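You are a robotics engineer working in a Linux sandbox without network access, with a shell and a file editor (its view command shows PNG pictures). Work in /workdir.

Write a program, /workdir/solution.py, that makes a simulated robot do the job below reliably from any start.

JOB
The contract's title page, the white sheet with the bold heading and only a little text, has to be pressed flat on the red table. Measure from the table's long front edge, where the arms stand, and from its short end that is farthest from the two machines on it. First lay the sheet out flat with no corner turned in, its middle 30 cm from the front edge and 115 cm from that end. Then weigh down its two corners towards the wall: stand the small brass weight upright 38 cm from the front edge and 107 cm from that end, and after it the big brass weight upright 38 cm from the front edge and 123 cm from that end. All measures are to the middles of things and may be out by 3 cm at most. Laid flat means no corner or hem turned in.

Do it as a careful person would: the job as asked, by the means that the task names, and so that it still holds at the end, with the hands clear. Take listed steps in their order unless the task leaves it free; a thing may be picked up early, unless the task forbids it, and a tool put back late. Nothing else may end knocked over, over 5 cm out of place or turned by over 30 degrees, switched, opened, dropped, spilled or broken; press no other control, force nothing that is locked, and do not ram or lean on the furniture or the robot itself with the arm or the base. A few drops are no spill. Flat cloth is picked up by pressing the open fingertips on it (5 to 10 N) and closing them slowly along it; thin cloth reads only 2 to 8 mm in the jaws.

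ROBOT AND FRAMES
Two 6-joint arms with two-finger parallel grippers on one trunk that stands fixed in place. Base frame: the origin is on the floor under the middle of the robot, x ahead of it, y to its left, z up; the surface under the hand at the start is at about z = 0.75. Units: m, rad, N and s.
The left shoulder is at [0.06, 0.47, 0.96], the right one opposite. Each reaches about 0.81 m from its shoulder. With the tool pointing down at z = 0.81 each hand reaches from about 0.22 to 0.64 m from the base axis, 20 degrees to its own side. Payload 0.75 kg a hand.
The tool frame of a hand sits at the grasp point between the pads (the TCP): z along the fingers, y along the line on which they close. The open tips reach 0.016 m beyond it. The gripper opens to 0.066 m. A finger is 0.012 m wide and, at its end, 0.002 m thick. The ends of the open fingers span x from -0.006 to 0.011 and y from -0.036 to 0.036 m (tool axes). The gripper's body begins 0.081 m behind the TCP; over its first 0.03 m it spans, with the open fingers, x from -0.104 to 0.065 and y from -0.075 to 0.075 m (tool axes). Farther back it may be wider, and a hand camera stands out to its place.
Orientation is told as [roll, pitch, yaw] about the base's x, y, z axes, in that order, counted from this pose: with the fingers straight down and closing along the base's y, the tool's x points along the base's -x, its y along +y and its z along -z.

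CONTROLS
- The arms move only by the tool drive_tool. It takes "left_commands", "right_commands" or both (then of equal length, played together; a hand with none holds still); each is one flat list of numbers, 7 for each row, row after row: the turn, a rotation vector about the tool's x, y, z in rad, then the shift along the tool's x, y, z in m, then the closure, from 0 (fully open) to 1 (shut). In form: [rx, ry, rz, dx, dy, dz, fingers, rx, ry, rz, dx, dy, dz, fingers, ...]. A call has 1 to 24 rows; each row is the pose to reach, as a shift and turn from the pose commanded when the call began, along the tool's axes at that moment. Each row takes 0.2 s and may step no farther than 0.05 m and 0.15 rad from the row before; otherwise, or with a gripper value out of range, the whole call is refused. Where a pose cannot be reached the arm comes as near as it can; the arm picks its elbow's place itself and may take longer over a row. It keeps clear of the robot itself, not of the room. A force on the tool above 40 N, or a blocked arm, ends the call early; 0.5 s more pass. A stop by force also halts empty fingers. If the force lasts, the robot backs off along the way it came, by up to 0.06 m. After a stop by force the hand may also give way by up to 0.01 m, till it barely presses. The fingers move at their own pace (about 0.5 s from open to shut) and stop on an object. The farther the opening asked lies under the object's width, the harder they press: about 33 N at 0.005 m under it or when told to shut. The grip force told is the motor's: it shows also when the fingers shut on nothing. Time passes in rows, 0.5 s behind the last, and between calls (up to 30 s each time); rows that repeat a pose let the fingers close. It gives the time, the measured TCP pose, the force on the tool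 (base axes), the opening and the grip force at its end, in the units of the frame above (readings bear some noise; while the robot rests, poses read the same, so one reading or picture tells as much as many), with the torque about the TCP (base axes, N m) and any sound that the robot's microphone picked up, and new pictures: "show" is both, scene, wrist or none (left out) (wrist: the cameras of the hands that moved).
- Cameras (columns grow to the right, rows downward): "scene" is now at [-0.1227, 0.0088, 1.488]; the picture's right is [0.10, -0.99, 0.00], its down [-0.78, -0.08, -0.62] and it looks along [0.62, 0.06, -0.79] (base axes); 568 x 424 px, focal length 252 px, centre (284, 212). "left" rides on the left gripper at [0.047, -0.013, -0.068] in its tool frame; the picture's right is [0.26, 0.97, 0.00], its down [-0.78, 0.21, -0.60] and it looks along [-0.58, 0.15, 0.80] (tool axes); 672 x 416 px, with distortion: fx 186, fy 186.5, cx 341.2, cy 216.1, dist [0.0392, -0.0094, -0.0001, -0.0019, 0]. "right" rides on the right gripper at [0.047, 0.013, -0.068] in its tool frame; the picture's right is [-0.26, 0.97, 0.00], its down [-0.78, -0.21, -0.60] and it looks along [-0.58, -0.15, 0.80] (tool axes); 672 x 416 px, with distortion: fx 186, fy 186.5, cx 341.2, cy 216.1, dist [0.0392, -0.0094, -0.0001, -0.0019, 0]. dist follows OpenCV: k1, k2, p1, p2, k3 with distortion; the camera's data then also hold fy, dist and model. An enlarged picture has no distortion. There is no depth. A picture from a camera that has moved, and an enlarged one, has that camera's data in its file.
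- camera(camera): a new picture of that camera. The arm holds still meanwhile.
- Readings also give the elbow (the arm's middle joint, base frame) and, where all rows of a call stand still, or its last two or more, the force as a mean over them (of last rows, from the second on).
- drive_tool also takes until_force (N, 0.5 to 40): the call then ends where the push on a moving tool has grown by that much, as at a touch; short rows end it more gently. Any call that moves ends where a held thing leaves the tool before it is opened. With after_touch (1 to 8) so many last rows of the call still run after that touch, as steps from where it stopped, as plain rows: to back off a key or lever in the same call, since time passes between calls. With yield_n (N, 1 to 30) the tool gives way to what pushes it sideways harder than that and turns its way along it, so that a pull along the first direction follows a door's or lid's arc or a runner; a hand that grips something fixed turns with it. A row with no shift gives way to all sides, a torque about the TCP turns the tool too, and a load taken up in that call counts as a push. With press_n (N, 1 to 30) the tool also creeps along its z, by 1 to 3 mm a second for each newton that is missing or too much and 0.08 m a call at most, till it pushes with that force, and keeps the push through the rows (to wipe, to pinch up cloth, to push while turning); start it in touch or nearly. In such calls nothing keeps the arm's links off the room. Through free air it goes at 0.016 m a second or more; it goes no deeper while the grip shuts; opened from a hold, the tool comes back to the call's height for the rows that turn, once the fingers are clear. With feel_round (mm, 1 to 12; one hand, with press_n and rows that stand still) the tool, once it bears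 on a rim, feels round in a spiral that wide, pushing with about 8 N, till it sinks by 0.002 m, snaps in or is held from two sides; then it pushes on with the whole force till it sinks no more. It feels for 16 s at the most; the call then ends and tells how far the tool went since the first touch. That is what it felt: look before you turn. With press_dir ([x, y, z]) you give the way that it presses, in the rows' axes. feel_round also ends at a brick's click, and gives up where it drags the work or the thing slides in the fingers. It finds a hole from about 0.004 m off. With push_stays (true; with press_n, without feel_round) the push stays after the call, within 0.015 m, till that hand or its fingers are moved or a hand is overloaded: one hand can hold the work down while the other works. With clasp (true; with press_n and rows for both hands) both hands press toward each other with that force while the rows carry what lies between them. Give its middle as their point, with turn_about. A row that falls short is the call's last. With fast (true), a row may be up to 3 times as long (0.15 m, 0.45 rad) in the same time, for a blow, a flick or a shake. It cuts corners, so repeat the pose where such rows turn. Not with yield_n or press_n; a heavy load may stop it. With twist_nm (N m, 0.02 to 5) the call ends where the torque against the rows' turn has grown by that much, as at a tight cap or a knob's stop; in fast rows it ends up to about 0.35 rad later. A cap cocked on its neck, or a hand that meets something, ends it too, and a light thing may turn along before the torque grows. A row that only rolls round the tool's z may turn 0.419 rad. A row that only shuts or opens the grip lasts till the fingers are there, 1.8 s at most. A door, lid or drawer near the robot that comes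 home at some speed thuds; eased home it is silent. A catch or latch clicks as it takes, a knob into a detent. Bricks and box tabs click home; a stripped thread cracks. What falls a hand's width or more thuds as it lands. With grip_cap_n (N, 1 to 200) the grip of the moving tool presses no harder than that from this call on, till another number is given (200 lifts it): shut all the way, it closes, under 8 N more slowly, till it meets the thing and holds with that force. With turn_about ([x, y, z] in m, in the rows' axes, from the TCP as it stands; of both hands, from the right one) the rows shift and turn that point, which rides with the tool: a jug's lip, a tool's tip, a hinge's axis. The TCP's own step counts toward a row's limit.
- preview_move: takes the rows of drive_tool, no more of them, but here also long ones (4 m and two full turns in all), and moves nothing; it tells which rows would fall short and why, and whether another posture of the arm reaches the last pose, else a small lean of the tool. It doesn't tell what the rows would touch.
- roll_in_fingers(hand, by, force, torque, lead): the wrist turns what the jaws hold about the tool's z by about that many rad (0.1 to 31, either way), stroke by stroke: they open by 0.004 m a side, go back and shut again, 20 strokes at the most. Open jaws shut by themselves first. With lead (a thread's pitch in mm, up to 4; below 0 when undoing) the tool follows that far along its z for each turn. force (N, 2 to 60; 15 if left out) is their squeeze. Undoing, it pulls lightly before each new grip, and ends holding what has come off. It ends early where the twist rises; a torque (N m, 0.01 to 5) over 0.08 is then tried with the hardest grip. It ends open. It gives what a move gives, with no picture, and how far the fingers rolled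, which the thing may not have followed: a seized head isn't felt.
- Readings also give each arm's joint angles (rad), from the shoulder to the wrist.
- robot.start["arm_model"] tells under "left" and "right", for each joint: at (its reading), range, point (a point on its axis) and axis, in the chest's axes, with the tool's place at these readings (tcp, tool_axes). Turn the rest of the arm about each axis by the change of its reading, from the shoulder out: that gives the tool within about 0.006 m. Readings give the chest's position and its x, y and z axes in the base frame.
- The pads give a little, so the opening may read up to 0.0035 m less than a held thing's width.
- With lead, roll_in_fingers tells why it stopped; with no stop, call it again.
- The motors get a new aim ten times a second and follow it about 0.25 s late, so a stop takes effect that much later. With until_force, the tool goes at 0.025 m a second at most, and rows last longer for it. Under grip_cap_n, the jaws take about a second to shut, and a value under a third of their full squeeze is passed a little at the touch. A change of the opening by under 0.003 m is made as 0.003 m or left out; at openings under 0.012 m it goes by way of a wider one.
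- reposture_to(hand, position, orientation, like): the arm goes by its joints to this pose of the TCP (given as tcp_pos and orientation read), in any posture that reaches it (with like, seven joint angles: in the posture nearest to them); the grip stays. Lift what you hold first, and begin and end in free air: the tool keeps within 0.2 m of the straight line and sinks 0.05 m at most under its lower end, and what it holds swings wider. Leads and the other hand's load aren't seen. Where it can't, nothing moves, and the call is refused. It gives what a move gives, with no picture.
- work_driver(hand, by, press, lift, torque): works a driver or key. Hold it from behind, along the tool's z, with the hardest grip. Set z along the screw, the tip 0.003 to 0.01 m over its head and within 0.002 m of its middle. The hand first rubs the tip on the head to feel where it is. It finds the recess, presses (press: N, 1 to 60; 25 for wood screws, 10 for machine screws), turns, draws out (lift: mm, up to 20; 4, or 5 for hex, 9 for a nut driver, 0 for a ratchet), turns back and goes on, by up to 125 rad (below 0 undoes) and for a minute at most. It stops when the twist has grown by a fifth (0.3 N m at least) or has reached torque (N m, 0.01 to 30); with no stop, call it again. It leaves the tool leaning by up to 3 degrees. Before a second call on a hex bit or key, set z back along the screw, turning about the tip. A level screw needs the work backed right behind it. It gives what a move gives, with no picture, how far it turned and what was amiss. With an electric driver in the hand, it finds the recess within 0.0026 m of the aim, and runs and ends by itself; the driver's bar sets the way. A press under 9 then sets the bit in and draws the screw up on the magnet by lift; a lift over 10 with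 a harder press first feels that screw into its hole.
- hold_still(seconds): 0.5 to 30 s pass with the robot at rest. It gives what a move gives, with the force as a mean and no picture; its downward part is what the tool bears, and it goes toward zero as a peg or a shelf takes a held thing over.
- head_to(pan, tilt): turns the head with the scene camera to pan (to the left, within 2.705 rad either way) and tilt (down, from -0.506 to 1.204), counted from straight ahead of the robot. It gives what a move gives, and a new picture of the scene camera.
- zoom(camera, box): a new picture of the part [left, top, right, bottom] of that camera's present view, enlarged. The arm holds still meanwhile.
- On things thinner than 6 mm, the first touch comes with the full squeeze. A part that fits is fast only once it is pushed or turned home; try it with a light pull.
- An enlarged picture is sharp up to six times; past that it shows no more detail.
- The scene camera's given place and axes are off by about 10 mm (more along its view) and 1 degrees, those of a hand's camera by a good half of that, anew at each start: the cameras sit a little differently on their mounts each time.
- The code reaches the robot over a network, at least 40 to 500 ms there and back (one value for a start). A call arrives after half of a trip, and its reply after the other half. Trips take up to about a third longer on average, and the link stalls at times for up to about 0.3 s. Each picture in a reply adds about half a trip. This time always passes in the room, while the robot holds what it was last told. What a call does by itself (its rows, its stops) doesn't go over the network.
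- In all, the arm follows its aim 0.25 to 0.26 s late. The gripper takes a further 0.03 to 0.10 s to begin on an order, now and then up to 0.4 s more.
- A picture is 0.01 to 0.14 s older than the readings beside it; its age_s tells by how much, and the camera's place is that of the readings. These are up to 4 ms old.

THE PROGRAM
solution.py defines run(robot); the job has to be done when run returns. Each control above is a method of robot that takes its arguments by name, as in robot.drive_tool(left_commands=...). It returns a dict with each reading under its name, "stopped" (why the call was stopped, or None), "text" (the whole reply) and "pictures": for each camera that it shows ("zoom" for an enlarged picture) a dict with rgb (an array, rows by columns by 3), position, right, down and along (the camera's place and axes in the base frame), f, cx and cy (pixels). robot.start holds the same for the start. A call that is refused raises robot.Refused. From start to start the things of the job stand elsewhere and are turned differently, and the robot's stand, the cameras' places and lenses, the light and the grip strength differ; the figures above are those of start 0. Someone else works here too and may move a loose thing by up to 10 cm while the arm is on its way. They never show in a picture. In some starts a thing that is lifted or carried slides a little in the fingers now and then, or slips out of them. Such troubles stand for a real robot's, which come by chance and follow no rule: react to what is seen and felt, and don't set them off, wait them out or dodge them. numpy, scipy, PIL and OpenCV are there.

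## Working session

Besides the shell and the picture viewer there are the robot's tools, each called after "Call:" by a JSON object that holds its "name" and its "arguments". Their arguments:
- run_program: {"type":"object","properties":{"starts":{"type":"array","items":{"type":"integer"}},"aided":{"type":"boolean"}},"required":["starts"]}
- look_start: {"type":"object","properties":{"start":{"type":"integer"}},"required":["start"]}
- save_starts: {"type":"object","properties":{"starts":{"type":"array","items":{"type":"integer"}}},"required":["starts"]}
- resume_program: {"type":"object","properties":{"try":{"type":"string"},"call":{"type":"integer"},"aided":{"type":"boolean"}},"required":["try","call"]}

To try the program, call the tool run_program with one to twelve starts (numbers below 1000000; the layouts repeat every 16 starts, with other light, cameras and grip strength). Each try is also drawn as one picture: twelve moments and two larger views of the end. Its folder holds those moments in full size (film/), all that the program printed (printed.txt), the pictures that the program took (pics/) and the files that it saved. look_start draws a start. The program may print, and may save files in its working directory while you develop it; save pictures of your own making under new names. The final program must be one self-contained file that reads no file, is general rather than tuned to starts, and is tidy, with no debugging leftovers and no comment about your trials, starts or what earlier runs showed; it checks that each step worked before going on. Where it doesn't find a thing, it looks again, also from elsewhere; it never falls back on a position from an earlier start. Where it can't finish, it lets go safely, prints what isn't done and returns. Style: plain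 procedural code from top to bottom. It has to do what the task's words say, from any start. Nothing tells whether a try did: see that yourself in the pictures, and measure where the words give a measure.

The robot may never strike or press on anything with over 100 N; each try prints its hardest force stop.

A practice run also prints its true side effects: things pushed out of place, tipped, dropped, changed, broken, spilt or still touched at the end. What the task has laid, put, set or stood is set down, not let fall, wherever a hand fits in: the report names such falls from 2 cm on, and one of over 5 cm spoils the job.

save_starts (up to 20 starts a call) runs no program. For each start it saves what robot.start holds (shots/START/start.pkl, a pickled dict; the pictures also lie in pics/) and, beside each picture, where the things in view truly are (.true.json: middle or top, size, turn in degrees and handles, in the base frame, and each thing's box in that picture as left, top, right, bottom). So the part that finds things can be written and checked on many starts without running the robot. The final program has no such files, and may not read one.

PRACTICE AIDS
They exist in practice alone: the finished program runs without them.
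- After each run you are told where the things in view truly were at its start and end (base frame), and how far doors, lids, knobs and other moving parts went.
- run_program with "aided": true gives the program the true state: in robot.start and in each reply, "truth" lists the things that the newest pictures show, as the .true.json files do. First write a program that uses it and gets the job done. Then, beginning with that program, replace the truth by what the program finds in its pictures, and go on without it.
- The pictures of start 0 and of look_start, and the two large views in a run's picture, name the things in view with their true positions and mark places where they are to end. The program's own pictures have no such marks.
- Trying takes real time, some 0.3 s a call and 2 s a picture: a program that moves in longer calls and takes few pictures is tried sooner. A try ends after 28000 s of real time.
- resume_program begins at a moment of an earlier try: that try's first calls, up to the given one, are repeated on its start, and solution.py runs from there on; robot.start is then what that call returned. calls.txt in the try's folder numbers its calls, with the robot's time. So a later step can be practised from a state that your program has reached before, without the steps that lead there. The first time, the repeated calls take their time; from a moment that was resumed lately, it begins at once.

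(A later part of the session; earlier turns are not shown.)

```bash
cd /workdir && cat mk.sh && wc main.py && cat main.py | sed -n 1,330p
```

```text
#!/bin/bash
# dev build: debug prints go to log.txt in the run folder
python3 - <<'P'
import re
s=open('/workdir/main.py').read()
s=re.sub(r'^(\s*)print\((.*)\)  # DEBUG$',r'\1print(\2, file=open("log.txt","a"))',s,flags=re.M)
open('/workdir/solution.py','w').write(s)
P
  687  3785 31259 main.py
"""Slide the contract's title page to its place on the red table and weigh down its two far corners.

Places on the table are (x, y) in the base frame; the sheet and the table also have an angle, (x, y, angle).
"""
import cv2
import numpy as np
from scipy.optimize import least_squares
from scipy.spatial.transform import Rotation

# The job: distances from the table's front edge and from its left end, the one far from the machines.
SHEET_GOAL = (0.30, 1.15)
WEIGHT_GOALS = {"small": (0.38, 1.07), "big": (0.38, 1.23)}
ALLOWED_ERROR = 0.03

# The things.
TABLE_Z = 0.75
EDGE_ROUNDING = 0.005
SHEET_HALF = np.array([0.297, 0.210]) / 2
SHEET_SIDES = np.array([[1.0, 0.0], [0.0, 1.0], [-1.0, 0.0], [0.0, -1.0]])
SHEET_GYRATION = 0.1
DIAMETERS = {"small": 0.024, "big": 0.040}
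GRIP_Z = {"small": TABLE_Z + 0.021, "big": TABLE_Z + 0.025}

# The robot.
SIDE = {"left": 1, "right": -1}
SHOULDERS = {"left": np.array([0.06, 0.47, 0.96]), "right": np.array([0.06, -0.47, 0.96])}
PARKED = {"left": np.array([0.54, 0.54, 0.96]), "right": np.array([0.36, -0.50, 1.02])}
WRIST_TO_TCP = 0.2
WRIST_REACH = 0.57
TIP_LENGTH = 0.016
TRAVEL_Z = 0.93
CARRY_HEIGHT = 0.03
NEAR_DECK_X = 0.32
OPEN, SHUT = 0.0, 1.0
UP = np.array([0.0, 0.0, 1.0])
WORK_GAZE = (0.1, 0.9)
OTHER_GAZES = [(0.6, 0.9), (-0.5, 0.9), (0.1, 0.6)]


# ---------------------------------------------------------------- geometry

def turn2(angle):
    return np.array([[np.cos(angle), -np.sin(angle)], [np.sin(angle), np.cos(angle)]])


def at_height(xy, z=TABLE_Z):
    xy = np.asarray(xy, float)
    return np.concatenate([xy, np.full(xy.shape[:-1] + (1,), z)], -1)


def grid(xs, ys):
    return np.stack(np.meshgrid(xs, ys, indexing="ij"), -1)


def distance(a, b):
    return np.linalg.norm(np.asarray(a)[..., :2] - np.asarray(b)[..., :2], axis=-1)


def from_frame(frame, local):
    return frame[:2] + np.asarray(local) @ turn2(frame[2]).T


def into_frame(frame, points):
    return (np.asarray(points) - frame[:2]) @ turn2(frame[2])


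def on_table(table, from_front, from_end):
    return from_frame(table, [from_front, -from_end])


def sheet_corners(sheet):
    return from_frame(sheet, SHEET_HALF * [[1, 1], [-1, 1], [-1, -1], [1, -1]])


def sheet_turn(sheet, target):
    """The shortest turn that lines the sheet up with the target, either end first."""
    return (target[2] - sheet[2] + np.pi / 2) % np.pi - np.pi / 2


# ---------------------------------------------------------------- pictures

def corrected(picture, fix):
    """The picture with its camera turned by fix[:3] and shifted by fix[3:], both in the camera's axes."""
    axes = np.array([picture["right"], picture["down"], picture["along"]], float)
    return dict(picture, position=picture["position"] + fix[3:] @ axes,
                axes=Rotation.from_rotvec(fix[:3]).as_matrix().T @ axes)


def project(view, points):
    local = (np.asarray(points, float) - view["position"]) @ view["axes"].T
    return local[..., :2] / np.maximum(local[..., 2:], 1e-3) * view["f"] + [view["cx"], view["cy"]]


def on_plane(view, pixels, z=TABLE_Z):
    rays = at_height((np.asarray(pixels, float) - [view["cx"], view["cy"]]) / view["f"], 1.0) @ view["axes"]
    return (view["position"] + rays * (z - view["position"][2]) / np.minimum(rays[..., 2:], -1e-3))[..., :2]


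def colours(view, places):
    """The colours that the view shows at a 2-d array of places on the table; black outside the picture."""
    pixels = np.float32(project(view, at_height(places)) - 0.5)
    return cv2.remap(np.float32(view["rgb"]), pixels[..., 0], pixels[..., 1], cv2.INTER_LINEAR)


def is_red(rgb):
    return (rgb[..., 0] > 1.22 * rgb[..., 1]) & (rgb[..., 0] > 35)


def gaze(rig, pan, tilt):
    """Turn the head there, unless it already is, and give the head camera's wide view."""
    if rig["gaze"] != (pan, tilt):
        rig["wide"] = rig["robot"].head_to(pan=pan, tilt=tilt)["pictures"]["scene"]
        rig["gaze"] = (pan, tilt)
    return corrected(rig["wide"], rig["fix"]["scene"])


def zoom_on(rig, places):
    """A new enlarged picture of the head camera around these places on the table; None if they are out of view."""
    view = corrected(rig["wide"], rig["fix"]["scene"])
    pixels = project(view, at_height(places))
    low = np.maximum(pixels.min(0) - 10, 0)
    high = np.minimum(pixels.max(0) + 10, view["rgb"].shape[1::-1])
    if (high - low).min() < 20:
        return None
    return rig["robot"].zoom(camera="scene", box=[int(edge) for edge in (*low, *high)])["pictures"]["zoom"]


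def head_view(rig, places):
    picture = zoom_on(rig, places)
    return picture and corrected(picture, rig["fix"]["scene"])


def hand_picture(rig, hand):
    """The middle of a hand camera's view, with the fingertips in it; enlarged, so free of distortion."""
    return rig["robot"].zoom(camera=hand, box=[173, 84, 509, 292])["pictures"]["zoom"]


# ---------------------------------------------------------------- seeing the sheet

def page_candidates(view):
    """Poses of the page-sized white patches on the table, best first."""
    cell = 0.005
    places = grid(np.arange(-0.05, 1.0, cell), np.arange(-0.8, 1.1, cell))
    top = colours(view, places)
    red = is_red(top)
    if not red.any():
        return []
    white = np.float32(~red & (top[..., 1] > 1.7 * np.median(top[..., 1][red])))
    offsets = grid(np.arange(-42, 43) * cell, np.arange(-42, 43) * cell)
    best, best_angle = np.full(red.shape, -np.inf), np.zeros(red.shape)
    for angle in np.radians(np.arange(-90, 90, 3)):
        outside = (np.abs(offsets @ turn2(angle)) - SHEET_HALF).max(-1)
        inner, rim = np.float32(outside < -0.002), np.float32((outside > 0.004) & (outside < 0.02))
        score = cv2.filter2D(white - red, -1, inner / inner.sum()) - 0.5 * cv2.filter2D(white, -1, rim / rim.sum())
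        best_angle[score > best] = angle
        best = np.maximum(best, score)
    pages = []
    while len(pages) < 4 and best.max() > 0.55:
        peak = np.unravel_index(best.argmax(), best.shape)
        pages.append(np.append(places[peak], best_angle[peak]))
        best[distance(places, pages[-1]) < 0.12] = -np.inf
    return pages


def is_title_page(view, sheet):
    """Whether the page is mostly blank but has some bold print."""
    local = grid(np.arange(-0.135, 0.135, 0.001), np.arange(-0.092, 0.092, 0.001))
    grey = colours(view, from_frame(sheet, local))[..., 1]
    paper = cv2.morphologyEx(cv2.GaussianBlur(grey, (0, 0), 1), cv2.MORPH_CLOSE, np.ones((13, 13)))
    ink = cv2.GaussianBlur(1 - grey / np.maximum(paper, 1), (0, 0), 4)
    ink = ink[paper > 0.6 * np.percentile(paper, 80)]
    ink -= np.percentile(ink, 10)
    print("   ink", np.mean(ink > 0.03).round(2), np.percentile(ink, 99).round(3))  # DEBUG
    return np.mean(ink > 0.03) < 0.4 and np.percentile(ink, 99) > 0.05


def sheet_edges(view, sheet, reach):
    """Pixels where white paper meets the red table, within reach of the sheet's sides, and the side of each."""
    steps = np.linspace(-reach, reach, 81)[:, None]
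    pixels, sides = [], []
    for side, normal in enumerate(SHEET_SIDES):
        feet = (normal + np.linspace(-0.92, 0.92, 30)[:, None] * normal[::-1]) * SHEET_HALF
        lines = from_frame(sheet, feet[:, None] + steps * normal)
        for line, rgb in zip(lines, colours(view, lines)):
            inner, outer = np.median(rgb[:10], 0), np.median(rgb[-10:], 0)
            above = rgb[:, 1] - (inner[1] + outer[1]) / 2
            falls = np.flatnonzero((above[:-1] > 0) & (above[1:] <= 0))
            if len(falls) == 1 and is_red(outer) and not is_red(inner) and inner[1] > 1.3 * outer[1]:
                k = falls[0]
                crossing = line[k] + (line[k + 1] - line[k]) * above[k] / (above[k] - above[k + 1])
                pixels.append(project(view, at_height(crossing)))
                sides.append(side)
    return np.reshape(pixels, (-1, 2)), np.array(sides, int)


def edge_misses(view, sheet, pixels, sides):
    normals = SHEET_SIDES[sides]
    return (into_frame(sheet, on_plane(view, pixels)) * normals).sum(1) - np.abs(normals) @ SHEET_HALF


def fit_sheet(view, sheet):
    """The sheet's pose refined on its edges; None if too little of an A4 outline shows there."""
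    for reach in (0.04, 0.015, 0.008):
        pixels, sides = sheet_edges(view, sheet, reach)
        if np.bincount(sides % 2, minlength=2).min() < 8:
            return None
        sheet = least_squares(lambda pose: edge_misses(view, pose, pixels, sides), sheet,
                              loss="soft_l1", f_scale=0.002).x
    return sheet


def look_at_sheet(rig, sheet):
    """The pose of the title page if it lies about there, else None."""
    view = head_view(rig, sheet_corners(sheet))
    sheet = view and fit_sheet(view, sheet)
    return sheet if sheet is not None and is_title_page(view, sheet) else None


def find_sheet(rig):
    for pan, tilt in [WORK_GAZE] + OTHER_GAZES:
        gaze(rig, pan, tilt)
        overview = head_view(rig, grid([0.15, 0.85], [-0.5, 0.9]).reshape(-1, 2))
        for page in page_candidates(overview):
            sheet = look_at_sheet(rig, page)
            if sheet is not None:
                return sheet
    raise RuntimeError("the title page is not to be seen")


def calibrate_head(rig, sheet):
    """Find the head camera's mount error: the one that makes views from far-apart head poses agree on the sheet."""
    bearing = np.arctan2(sheet[1], sheet[0] + 0.15)
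    sightings = []
    for pan, tilt in [(-0.45, 0.9), (-1.0, 1.15), (0.0, 0.65), (0.65, 0.7), (1.0, 1.15)]:
        gaze(rig, float(bearing + pan), tilt)
        picture = zoom_on(rig, sheet_corners(sheet))
        view = picture and corrected(picture, rig["fix"]["scene"])
        seen = view and fit_sheet(view, sheet)
        if seen is not None:
            sightings.append((picture, *sheet_edges(view, seen, 0.008)))
    if len(sightings) < 3:
        return False

    def misses(unknown):
        return np.concatenate([edge_misses(corrected(picture, unknown[:6]), unknown[6:], pixels, sides)
                               for picture, pixels, sides in sightings])

    best = least_squares(lambda unknown: np.append(misses(unknown) / 0.0005, unknown[:6] / 0.02),
                         np.append(np.zeros(6), sheet), loss="soft_l1", x_scale=0.01).x
    print("   calibration", len(sightings), best.round(4), np.percentile(np.abs(misses(best)), 85).round(5))  # DEBUG
    if np.percentile(np.abs(misses(best)), 85) > 0.001:
        return False
    rig["fix"]["scene"] = best[:6]
    return True


# ---------------------------------------------------------------- seeing the table

def band(image, first, last):
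    """For each row of the image, the mean of the rows that lie first to last rows beyond it."""
    return np.mean([np.roll(image, -k, 0) for k in range(first, last + 1)], 0)


def find_front_edge(views):
    """A frame on the front edge: the straight line on which the lit top meets the darker red face below it."""
    places = grid(np.arange(0.0, 0.5, 0.001), np.arange(-1.4, 1.2, 0.005))
    points = []
    for view in views:
        top = colours(view, places) + 1
        inner, outer, deep = band(top, 1, 4), band(top, -4, -1), band(top, 10, 25)
        drop = np.log(inner[..., 1] / outer[..., 1])
        on_top = (deep[..., 0] > 1.08 * deep[..., 1]) & (np.abs(np.log(inner[..., 1] / deep[..., 1])) < 0.25)
        steepest = (drop >= np.roll(drop, 1, 0)) & (drop >= np.roll(drop, -1, 0))
        points.append(places[on_top & is_red(outer) & steepest & (drop > 0.15)])
    x, y = np.concatenate(points).T
    best, on_line = 0, None
    for slope in np.arange(-0.25, 0.25, 0.002):
        bins = np.round((x - slope * y + 0.5) / 0.001).astype(int)
        left, right = (np.convolve(np.bincount(bins[half], minlength=1500), np.ones(5), "same")
                       for half in (y > 0, y <= 0))
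        support = np.sqrt(left * right)
        if support.max() > best:
            best, on_line = support.max(), np.abs(bins - support.argmax()) <= 2
    print("   front support", round(best, 1))  # DEBUG
    if best < 15:
        return None
    slope, offset = np.polyfit(y[on_line], x[on_line], 1)
    return np.array([offset - EDGE_ROUNDING, 0.0, -np.arctan(slope)])


def find_left_corner(view, front):
    """The front edge's frame moved along to where the red top gives way to the darker room."""
    along = np.arange(0.85, 1.75, 0.002)
    top = cv2.blur(colours(view, from_frame(front, grid(along, np.arange(0.01, 0.65, 0.002))[..., ::-1])), (3, 1))
    inner, outer = band(top, -6, -2), band(top, 2, 6)
    redness = top[..., 0] - top[..., 1]
    table_top = is_red(top) & (redness > 15)
    if not table_top.any():
        return None
    step = (band(redness, -3, -1) - band(redness, 1, 3)) / np.median(redness[table_top])
    ends = ((step > 0.35) & (inner[..., 0] > 1.4 * inner[..., 1])
            & (outer[..., 1] < 0.85 * inner[..., 1]) & (outer[..., 0] > 5))
    support = (ends * step).sum(1)[6:-6]
    along = along[6:-6]
    end = along[support.argmax()]
    print("   end support", support.max().round(1), support[np.abs(along - end) > 0.03].max().round(1))  # DEBUG
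    if support.max() < max(8, 1.5 * support[np.abs(along - end) > 0.03].max()):
        return None
    return np.append(from_frame(front, [0.0, end + EDGE_ROUNDING]), front[2])


def measure_table(rig):
    """The table's frame: its origin at the front left corner, x towards the wall."""
    for pan, tilt in [(1.25, 0.6), (1.6, 0.75), (0.9, 0.45)]:
        gaze(rig, -0.7 * pan, 0.75)
        right = head_view(rig, [[0.1, -0.55], [0.35, -0.55], [0.1, -1.4], [0.35, -1.4]])
        gaze(rig, pan, tilt)
        left = head_view(rig, [[0.1, 0.55], [0.35, 0.55], [0.1, 1.2], [0.35, 1.2]])
        end = head_view(rig, [[0.12, 1.05], [0.75, 1.05], [0.12, 1.6], [0.75, 1.6]])
        front = find_front_edge([left, right])
        table = None if front is None else find_left_corner(end, front)
        if table is not None:
            return table
    raise RuntimeError("the table's front edge and left end could not be measured")


# ---------------------------------------------------------------- seeing the weights

def silhouette(view, name, place):
    """The pixels that an upright weight covers: a round body and a knob, in proportion to the diameter."""
```

```bash
cd /workdir && sed -n 330,800p main.py
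```

```text
    """The pixels that an upright weight covers: a round body and a knob, in proportion to the diameter."""
    angles = np.linspace(0, 2 * np.pi, 20, endpoint=False)
    circle = np.stack([np.cos(angles), np.sin(angles)], 1)
    mask = np.zeros(view["rgb"].shape[:2], np.uint8)
    for rings in ([(0.5, 0.0), (0.5, 0.97)], [(0.15, 0.97), (0.27, 1.17), (0.27, 1.3), (0.1, 1.42)]):
        points = np.concatenate([at_height(radius * circle, height) for radius, height in rings])
        pixels = project(view, points * DIAMETERS[name] + at_height(place)) - 0.5
        cv2.fillConvexPoly(mask, cv2.convexHull(np.int32(np.clip(pixels, -9999, 9999) * 16)), 1, shift=4)
    return mask > 0


def brass_patches(view):
    """The brass-coloured patches of a view, largest first, and the pixels that are surely no weight."""
    red, green, blue = cv2.split(cv2.GaussianBlur(np.float32(view["rgb"]), (0, 0), 1))
    brass = ((green - blue) > 0.38 * (green + 10)) & (red > green)
    may_hide = (red < 30) | ((red < 1.15 * green) & (green < 90))
    count, labels, stats, _ = cv2.connectedComponentsWithStats(np.uint8(brass))
    sizes = stats[:, cv2.CC_STAT_AREA]
    largest = sorted(range(1, count), key=lambda label: -sizes[label])[:12]
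    return [labels == label for label in largest if sizes[label] >= 12], ~brass & ~may_hide


def patch_place(view, patch, name):
    return on_plane(view, np.argwhere(patch).mean(0)[::-1] + 0.5, TABLE_Z + 0.75 * DIAMETERS[name])


def fit_weight(view, name, near, within):
    """Where the view shows this weight standing upright near a place; None if it doesn't."""
    patches, background = brass_patches(view)
    best_match, best_place = 0.62, None
    for patch in patches:
        place = patch_place(view, patch, name)
        if distance(place, near) > within or not 0.25 < patch.sum() / (silhouette(view, name, place).sum() + 1) < 1.6:
            continue

        def match(place):
            mask = silhouette(view, name, place)
            return np.count_nonzero(mask & patch) / (np.count_nonzero(patch) + np.count_nonzero(mask & background))

        for step in (0.004, 0.002, 0.001, 0.0005):
            place = max(place + grid([0, -step, step], [0, -step, step]).reshape(-1, 2), key=match)
        print("   fit", name, place.round(4), round(match(place), 2))  # DEBUG
        if match(place) > best_match:
            best_match, best_place = match(place), place
    return best_place


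def look_at_weight(rig, name, place):
    view = head_view(rig, place + [[-0.06, -0.07], [0.1, 0.07]])
    return view and fit_weight(view, name, place, 0.06)


def find_weight(rig, name, expected=None):
    for pan, tilt in [WORK_GAZE] + OTHER_GAZES:
        gaze(rig, pan, tilt)
        place = None if expected is None else look_at_weight(rig, name, expected)
        if place is not None:
            return place
        overview = head_view(rig, grid([0.18, 0.75], [-0.6, 0.5]).reshape(-1, 2))
        for patch in brass_patches(overview)[0]:
            guess = patch_place(overview, patch, name)
            size = patch.sum() / (silhouette(overview, name, guess).sum() + 1)
            if 0.15 < guess[0] < 0.8 and abs(guess[1]) < 0.7 and 0.2 < size < 1.6:
                place = look_at_weight(rig, name, guess)
                if place is not None:
                    return place
    raise RuntimeError(f"the {name} weight is not to be seen standing on the table")


# ---------------------------------------------------------------- moving the arms

def tcp(rig, hand):
    return np.array(rig["reply"][hand + "_tcp_pos"])


def read_orientation(reply, hand):
    return Rotation.from_euler("xyz", reply[hand + "_orientation"]) * Rotation.from_euler("y", np.pi)


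def orientation(heading, lean):
    """The fingers pointing down and, by lean, forward along the heading; the hand's camera on their far side."""
    return Rotation.from_euler("ZYX", [heading, -lean, np.pi])


def bearing(hand, place):
    return np.arctan2(*(place[:2] - SHOULDERS[hand][:2])[::-1])


def heading_at(hand, place):
    """Nearly along the arm but clear of the wrist's end stop; close to the robot's deck, square to that."""
    heading = bearing(hand, place) + 0.3 * SIDE[hand]
    return 0.0 if place[0] < NEAR_DECK_X and heading * SIDE[hand] < 0 else heading


def lean_to_reach(hand, place, heading):
    """The least lean of the fingers that keeps the wrist within the arm's reach; infinite if none does."""
    for lean in np.arange(0.0, 0.8, 0.02):
        wrist = place[:2] - WRIST_TO_TCP * np.sin(lean) * turn2(heading)[:, 0]
        if distance(wrist, SHOULDERS[hand]) <= WRIST_REACH:
            return lean
    return np.inf


def drive(rig, hand, shift, aim=None, step=0.03, hold=0, **options):
    """Shift the commanded pose (base axes) and turn it to aim. Tells whether the move ran to its end."""
    turn = np.zeros(3) if aim is None else (rig["aim"][hand].inv() * aim).as_rotvec()
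    count = int(np.ceil(max(np.linalg.norm(shift) / step, np.linalg.norm(turn) / 0.12, 1)))
    for done in range(0, count, 24 - hold):
        parts = np.arange(1, min(24 - hold, count - done) + 1) / count
        whole = np.append(turn, rig["aim"][hand].inv().apply(shift))
        rows = [[*(whole * part), rig["grip"][hand]] for part in [*parts, *[parts[-1]] * hold]]
        rig["reply"] = reply = rig["robot"].drive_tool(**{hand + "_commands": np.ravel(rows).tolist()}, **options)
        rig["aim"][hand] = rig["aim"][hand] * Rotation.from_rotvec(turn * parts[-1])
        print("     ", hand, reply["time_s"], np.round(shift, 3), reply[hand + "_tcp_pos"], reply[hand + "_orientation"], reply[hand + "_force"], reply[hand + "_width"], options.get("press_n", ""))  # DEBUG
        if reply["stopped"] or "out of reach" in reply["text"]:
            print("   !!", reply["stopped"], [l for l in reply["text"].split("\n") if "reach" in l])  # DEBUG
            rig["aim"][hand] = read_orientation(reply, hand)
            return False
    return True


def move_to(rig, hand, position, aim=None, step=0.03, within=np.inf):
    """Drive the TCP to a position, and again while the soft joints leave it farther off than within."""
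    for _ in range(4):
        if not drive(rig, hand, position - tcp(rig, hand), aim, step):
            return False
        if np.linalg.norm(position - tcp(rig, hand)) < within:
            break
    return True


def set_grip(rig, hand, closure):
    rig["grip"][hand] = closure
    drive(rig, hand, np.zeros(3), hold=3)
    return rig["reply"][hand + "_width"]


def press_down(rig, hand, force, shift=np.zeros(3), aim=None, hold=0):
    down = rig["aim"][hand].inv().apply(-UP).tolist()
    return drive(rig, hand, shift, aim, step=0.006, hold=hold, press_n=force, press_dir=down)


def lift_off(rig, hand, height):
    """Raise the hand by the shoulder joint alone, so that the joints' friction can't drag it along the table."""
    arm = tcp(rig, hand) - SHOULDERS[hand]
    wrist = arm - WRIST_TO_TCP * rig["aim"][hand].apply(UP)
    axis = np.cross(wrist, UP)
    swing = Rotation.from_rotvec(axis / np.linalg.norm(axis) * height / np.linalg.norm(arm[:2]))
    return drive(rig, hand, swing.apply(arm) - arm, swing * rig["aim"][hand], step=0.006)


def travel_to(rig, hand, position, aim):
    """Go up out of the things on the table, across, and down to a position."""
    here = tcp(rig, hand)
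    if here[2] < TRAVEL_Z - 0.03:
        back = -rig["aim"][hand].apply(UP)
        drive(rig, hand, back * (TRAVEL_Z - here[2]) / back[2], step=0.02)
    if position[2] < TRAVEL_Z:
        back = -aim.apply(UP)
        if not move_to(rig, hand, position + back * (TRAVEL_Z - position[2]) / back[2], aim, step=0.04):
            return False
    return move_to(rig, hand, position, aim, step=0.02 if position[2] < TRAVEL_Z else 0.04)


def park(rig, hand):
    if np.linalg.norm(tcp(rig, hand) - PARKED[hand]) > 0.04:
        travel_to(rig, hand, PARKED[hand], orientation(bearing(hand, PARKED[hand]) + 0.4 * SIDE[hand], 0.0))


def turn_hand_round(rig, hand, position):
    """From the start pose to one with the camera on the far side, turning the way that the wrist allows."""
    halfway = (tcp(rig, hand) + position) / 2
    move_to(rig, hand, halfway, orientation(SIDE[hand] * np.pi / 2, 0.0))
    move_to(rig, hand, position, orientation(bearing(hand, position) + 0.4 * SIDE[hand], 0.0))


# ---------------------------------------------------------------- the sheet

def slide_path(sheet, target, count):
    """The sheet's poses on the circular arc that takes it to the target."""
    turn, chord = sheet_turn(sheet, target), target[:2] - sheet[:2]
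    return [np.append(sheet[:2] + turn2(turn * (part - 1) / 2) @ chord * part
                      * np.sinc(turn * part / 2 / np.pi) / np.sinc(turn / 2 / np.pi), sheet[2] + turn * part)
            for part in np.linspace(0, 1, count + 1)]


def towing_offset(sheet, target):
    """How far left of the sheet's middle a fingertip has to tow it for the table's friction to turn it as wanted."""
    return -SHEET_GYRATION ** 2 * sheet_turn(sheet, target) / max(distance(sheet, target), 1e-4)


def slide_sheet(rig, sheet, target):
    """One stroke: press the shut fingertips on the sheet and tow it to the target."""
    path = slide_path(sheet, target, int(np.ceil(distance(sheet, target) / 0.05)))
    start_direction = np.arctan2(*(target[:2] - sheet[:2])[::-1]) - sheet_turn(sheet, target) / 2
    spot = turn2(start_direction - sheet[2]) @ [0.035, np.clip(towing_offset(sheet, target), -0.07, 0.07)]
    tips = [from_frame(pose, spot) for pose in path]
    turns = [pose[2] - sheet[2] for pose in path]
    heading = max(bearing("left", tip) + 0.3 - turn for tip, turn in zip(tips, turns))
    lean = max(lean_to_reach("left", tip, heading + turn) for tip, turn in zip(tips, turns))
    if lean == np.inf:
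        raise RuntimeError("the sheet is out of reach")
    aims = [orientation(heading + turn, lean) for turn in turns]
    tcps = [at_height(tip) - TIP_LENGTH * aim.apply(UP) for tip, aim in zip(tips, aims)]

    rig["grip"]["left"] = 0.95
    if not travel_to(rig, "left", tcps[0] + 0.05 * UP, aims[0]):
        return
    move_to(rig, "left", tcps[0] + 0.015 * UP, step=0.01, within=0.003)
    gaze(rig, *WORK_GAZE)
    seen = fit_sheet(head_view(rig, sheet_corners(sheet)), sheet)
    print("   sheet under hand", seen)  # DEBUG
    if seen is None or distance(seen, sheet) > 0.01:
        return
    press_down(rig, "left", 7, hold=14)
    landed = tcp(rig, "left") - tcps[0]
    for position, aim in [*zip(tcps[1:], aims[1:]), (tcps[-1], aims[-1])]:
        shift = (position + landed - tcp(rig, "left")) * [1, 1, 0]
        if np.linalg.norm(shift) > 0.002 and not press_down(rig, "left", 7, shift, aim):
            break
    lift_off(rig, "left", 0.06)


def sheet_error(sheet, goal):
    """How far the sheet's worst corner is from where it should be."""
    lined_up = np.append(goal[:2], sheet[2] + sheet_turn(sheet, goal))
    return distance(sheet_corners(sheet), sheet_corners(lined_up)).max()


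def lay_sheet(rig, goal):
    """Slide the sheet to a stop short of the goal, clear of the weights, and from there onto the goal."""
    stopover = np.append(from_frame(goal, [0.01, 0.05]), goal[2])
    for strokes in range(9):
        sheet = find_sheet(rig)
        print("sheet", sheet.round(4), "goal", goal.round(4), "error", sheet_error(sheet, goal).round(4))  # DEBUG
        if sheet_error(sheet, goal) < 0.008 + 0.001 * strokes:
            return sheet
        direct = distance(sheet, goal) < 0.1 and abs(towing_offset(sheet, goal)) < 0.07
        slide_sheet(rig, sheet, goal if direct else stopover)
        park(rig, "left")
    raise RuntimeError("the sheet could not be slid to its place")


# ---------------------------------------------------------------- the weights

def see_from_hand(rig, hand, name, place):
    return fit_weight(corrected(hand_picture(rig, hand), rig["fix"][hand]), name, place, 0.03)


def grasp(rig, hand, name, place, lean):
    """Steer the open fingers round the weight by the hand's camera and shut them. Tells whether they hold it."""
    rig["grip"][hand] = OPEN
    if not travel_to(rig, hand, at_height(place, GRIP_Z[name] + 0.07), orientation(heading_at(hand, place), lean)):
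        return False
    for height in (0.055, 0.025, 0.0):
        if not move_to(rig, hand, at_height(place, GRIP_Z[name] + height), step=0.01, within=0.004):
            return False
        seen = see_from_hand(rig, hand, name, place)
        print("   hand sees", height, None if seen is None else (seen - place).round(4))  # DEBUG
        if seen is None:
            return False
    width = set_grip(rig, hand, SHUT)
    return abs(width - DIAMETERS[name]) < 0.005


def holds(rig, hand, name):
    return abs(rig["reply"][hand + "_width"] - DIAMETERS[name]) < 0.005


def carry(rig, hand, name, stops, lean):
    """Take the held weight low over the table through the stops, as long as it stays in the fingers."""
    height = GRIP_Z[name] + CARRY_HEIGHT
    if not lift_off(rig, hand, CARRY_HEIGHT + 0.02):
        return False
    for stop in stops:
        start = tcp(rig, hand)[:2]
        for place in np.linspace(start, stop, int(np.ceil(distance(start, stop) / 0.08)) + 1)[1:]:
            aim = orientation(heading_at(hand, place), lean)
            if not (holds(rig, hand, name) and move_to(rig, hand, at_height(place, height), aim, step=0.015)):
                return False
    return move_to(rig, hand, at_height(stops[-1], GRIP_Z[name] + 0.012), step=0.005, within=0.003)


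def put_down(rig, hand):
    """Stand what the fingers still hold on the table, let go and take the hand away."""
    if rig["grip"][hand] == SHUT:
        if rig["reply"][hand + "_width"] > 0.004:
            press_down(rig, hand, 5, hold=18)
        set_grip(rig, hand, OPEN)
        lift_off(rig, hand, 0.05)
    park(rig, hand)


def move_weight(rig, hand, name, stops, place):
    lean = max(lean_to_reach(hand, spot, heading_at(hand, spot)) for spot in [place, *stops])
    print("move", name, hand, place.round(4), np.round(stops, 4).tolist(), "lean", lean)  # DEBUG
    arrived = grasp(rig, hand, name, place, lean) and carry(rig, hand, name, stops, lean)
    put_down(rig, hand)
    return arrived


def can_move(hand, place, target):
    """Whether one grasp reaches both places; near the robot's deck the hand has no room to lean much."""
    lean = max(lean_to_reach(hand, spot, heading_at(hand, spot)) for spot in (place, target))
    return lean <= (0.2 if min(place[0], target[0]) < NEAR_DECK_X else 0.8)


def stand_weight(rig, table, name):
    """Bring a weight to its goal, by way of a spot beside the sheet where one grasp can't reach both ends."""
    goal = on_table(table, *WEIGHT_GOALS[name])
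    relay = on_table(table, 0.15, SHEET_GOAL[1] + SHEET_HALF[1] + 0.08)
    relay[0] = np.clip(relay[0], NEAR_DECK_X + 0.02, NEAR_DECK_X + 0.04)
    expected, bias = None, np.zeros(2)
    for tries in range(8):
        place = find_weight(rig, name, expected)
        print(name, "at", place.round(4), "error", (place - goal).round(4))  # DEBUG
        if distance(place, goal) < 0.012 + 0.001 * tries:
            return
        if expected is goal and distance(place, goal) < 0.04:
            bias += place - goal
        if can_move("left", place, goal):
            run_up = [] if distance(place, goal) < 0.13 else [goal - turn2(table[2]) @ [0.12, 0.0]]
            expected = goal if move_weight(rig, "left", name, run_up + [goal - bias], place) else None
        else:
            hand = next((hand for hand in SIDE if can_move(hand, place, relay)), None)
            if hand is None:
                raise RuntimeError(f"the {name} weight is out of reach")
            expected = relay if move_weight(rig, hand, name, [relay], place) else None
    raise RuntimeError(f"the {name} weight could not be stood at its place")


# ---------------------------------------------------------------- the job

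def survey(rig):
    turn_hand_round(rig, "left", PARKED["left"])
    turn_hand_round(rig, "right", np.array([0.42, -0.17, 1.0]))
    for hand in SIDE:
        hand_picture(rig, hand)
    if not any(calibrate_head(rig, find_sheet(rig)) for _ in range(3)):
        raise RuntimeError("the head camera could not be calibrated on the sheet")
    table = measure_table(rig)
    print("table", table.round(4))  # DEBUG
    park(rig, "right")
    return table


def run(robot):
    rig = {"robot": robot, "reply": robot.start, "gaze": None, "wide": None,
           "aim": {hand: read_orientation(robot.start, hand) for hand in SIDE},
           "grip": {hand: OPEN for hand in SIDE},
           "fix": {camera: np.zeros(6) for camera in ("scene", "left", "right")}}
    try:
        table = survey(rig)
        lay_sheet(rig, np.append(on_table(table, *SHEET_GOAL), table[2]))
        for name in WEIGHT_GOALS:
            stand_weight(rig, table, name)
    except RuntimeError as trouble:
        print("Not done:", trouble)
```

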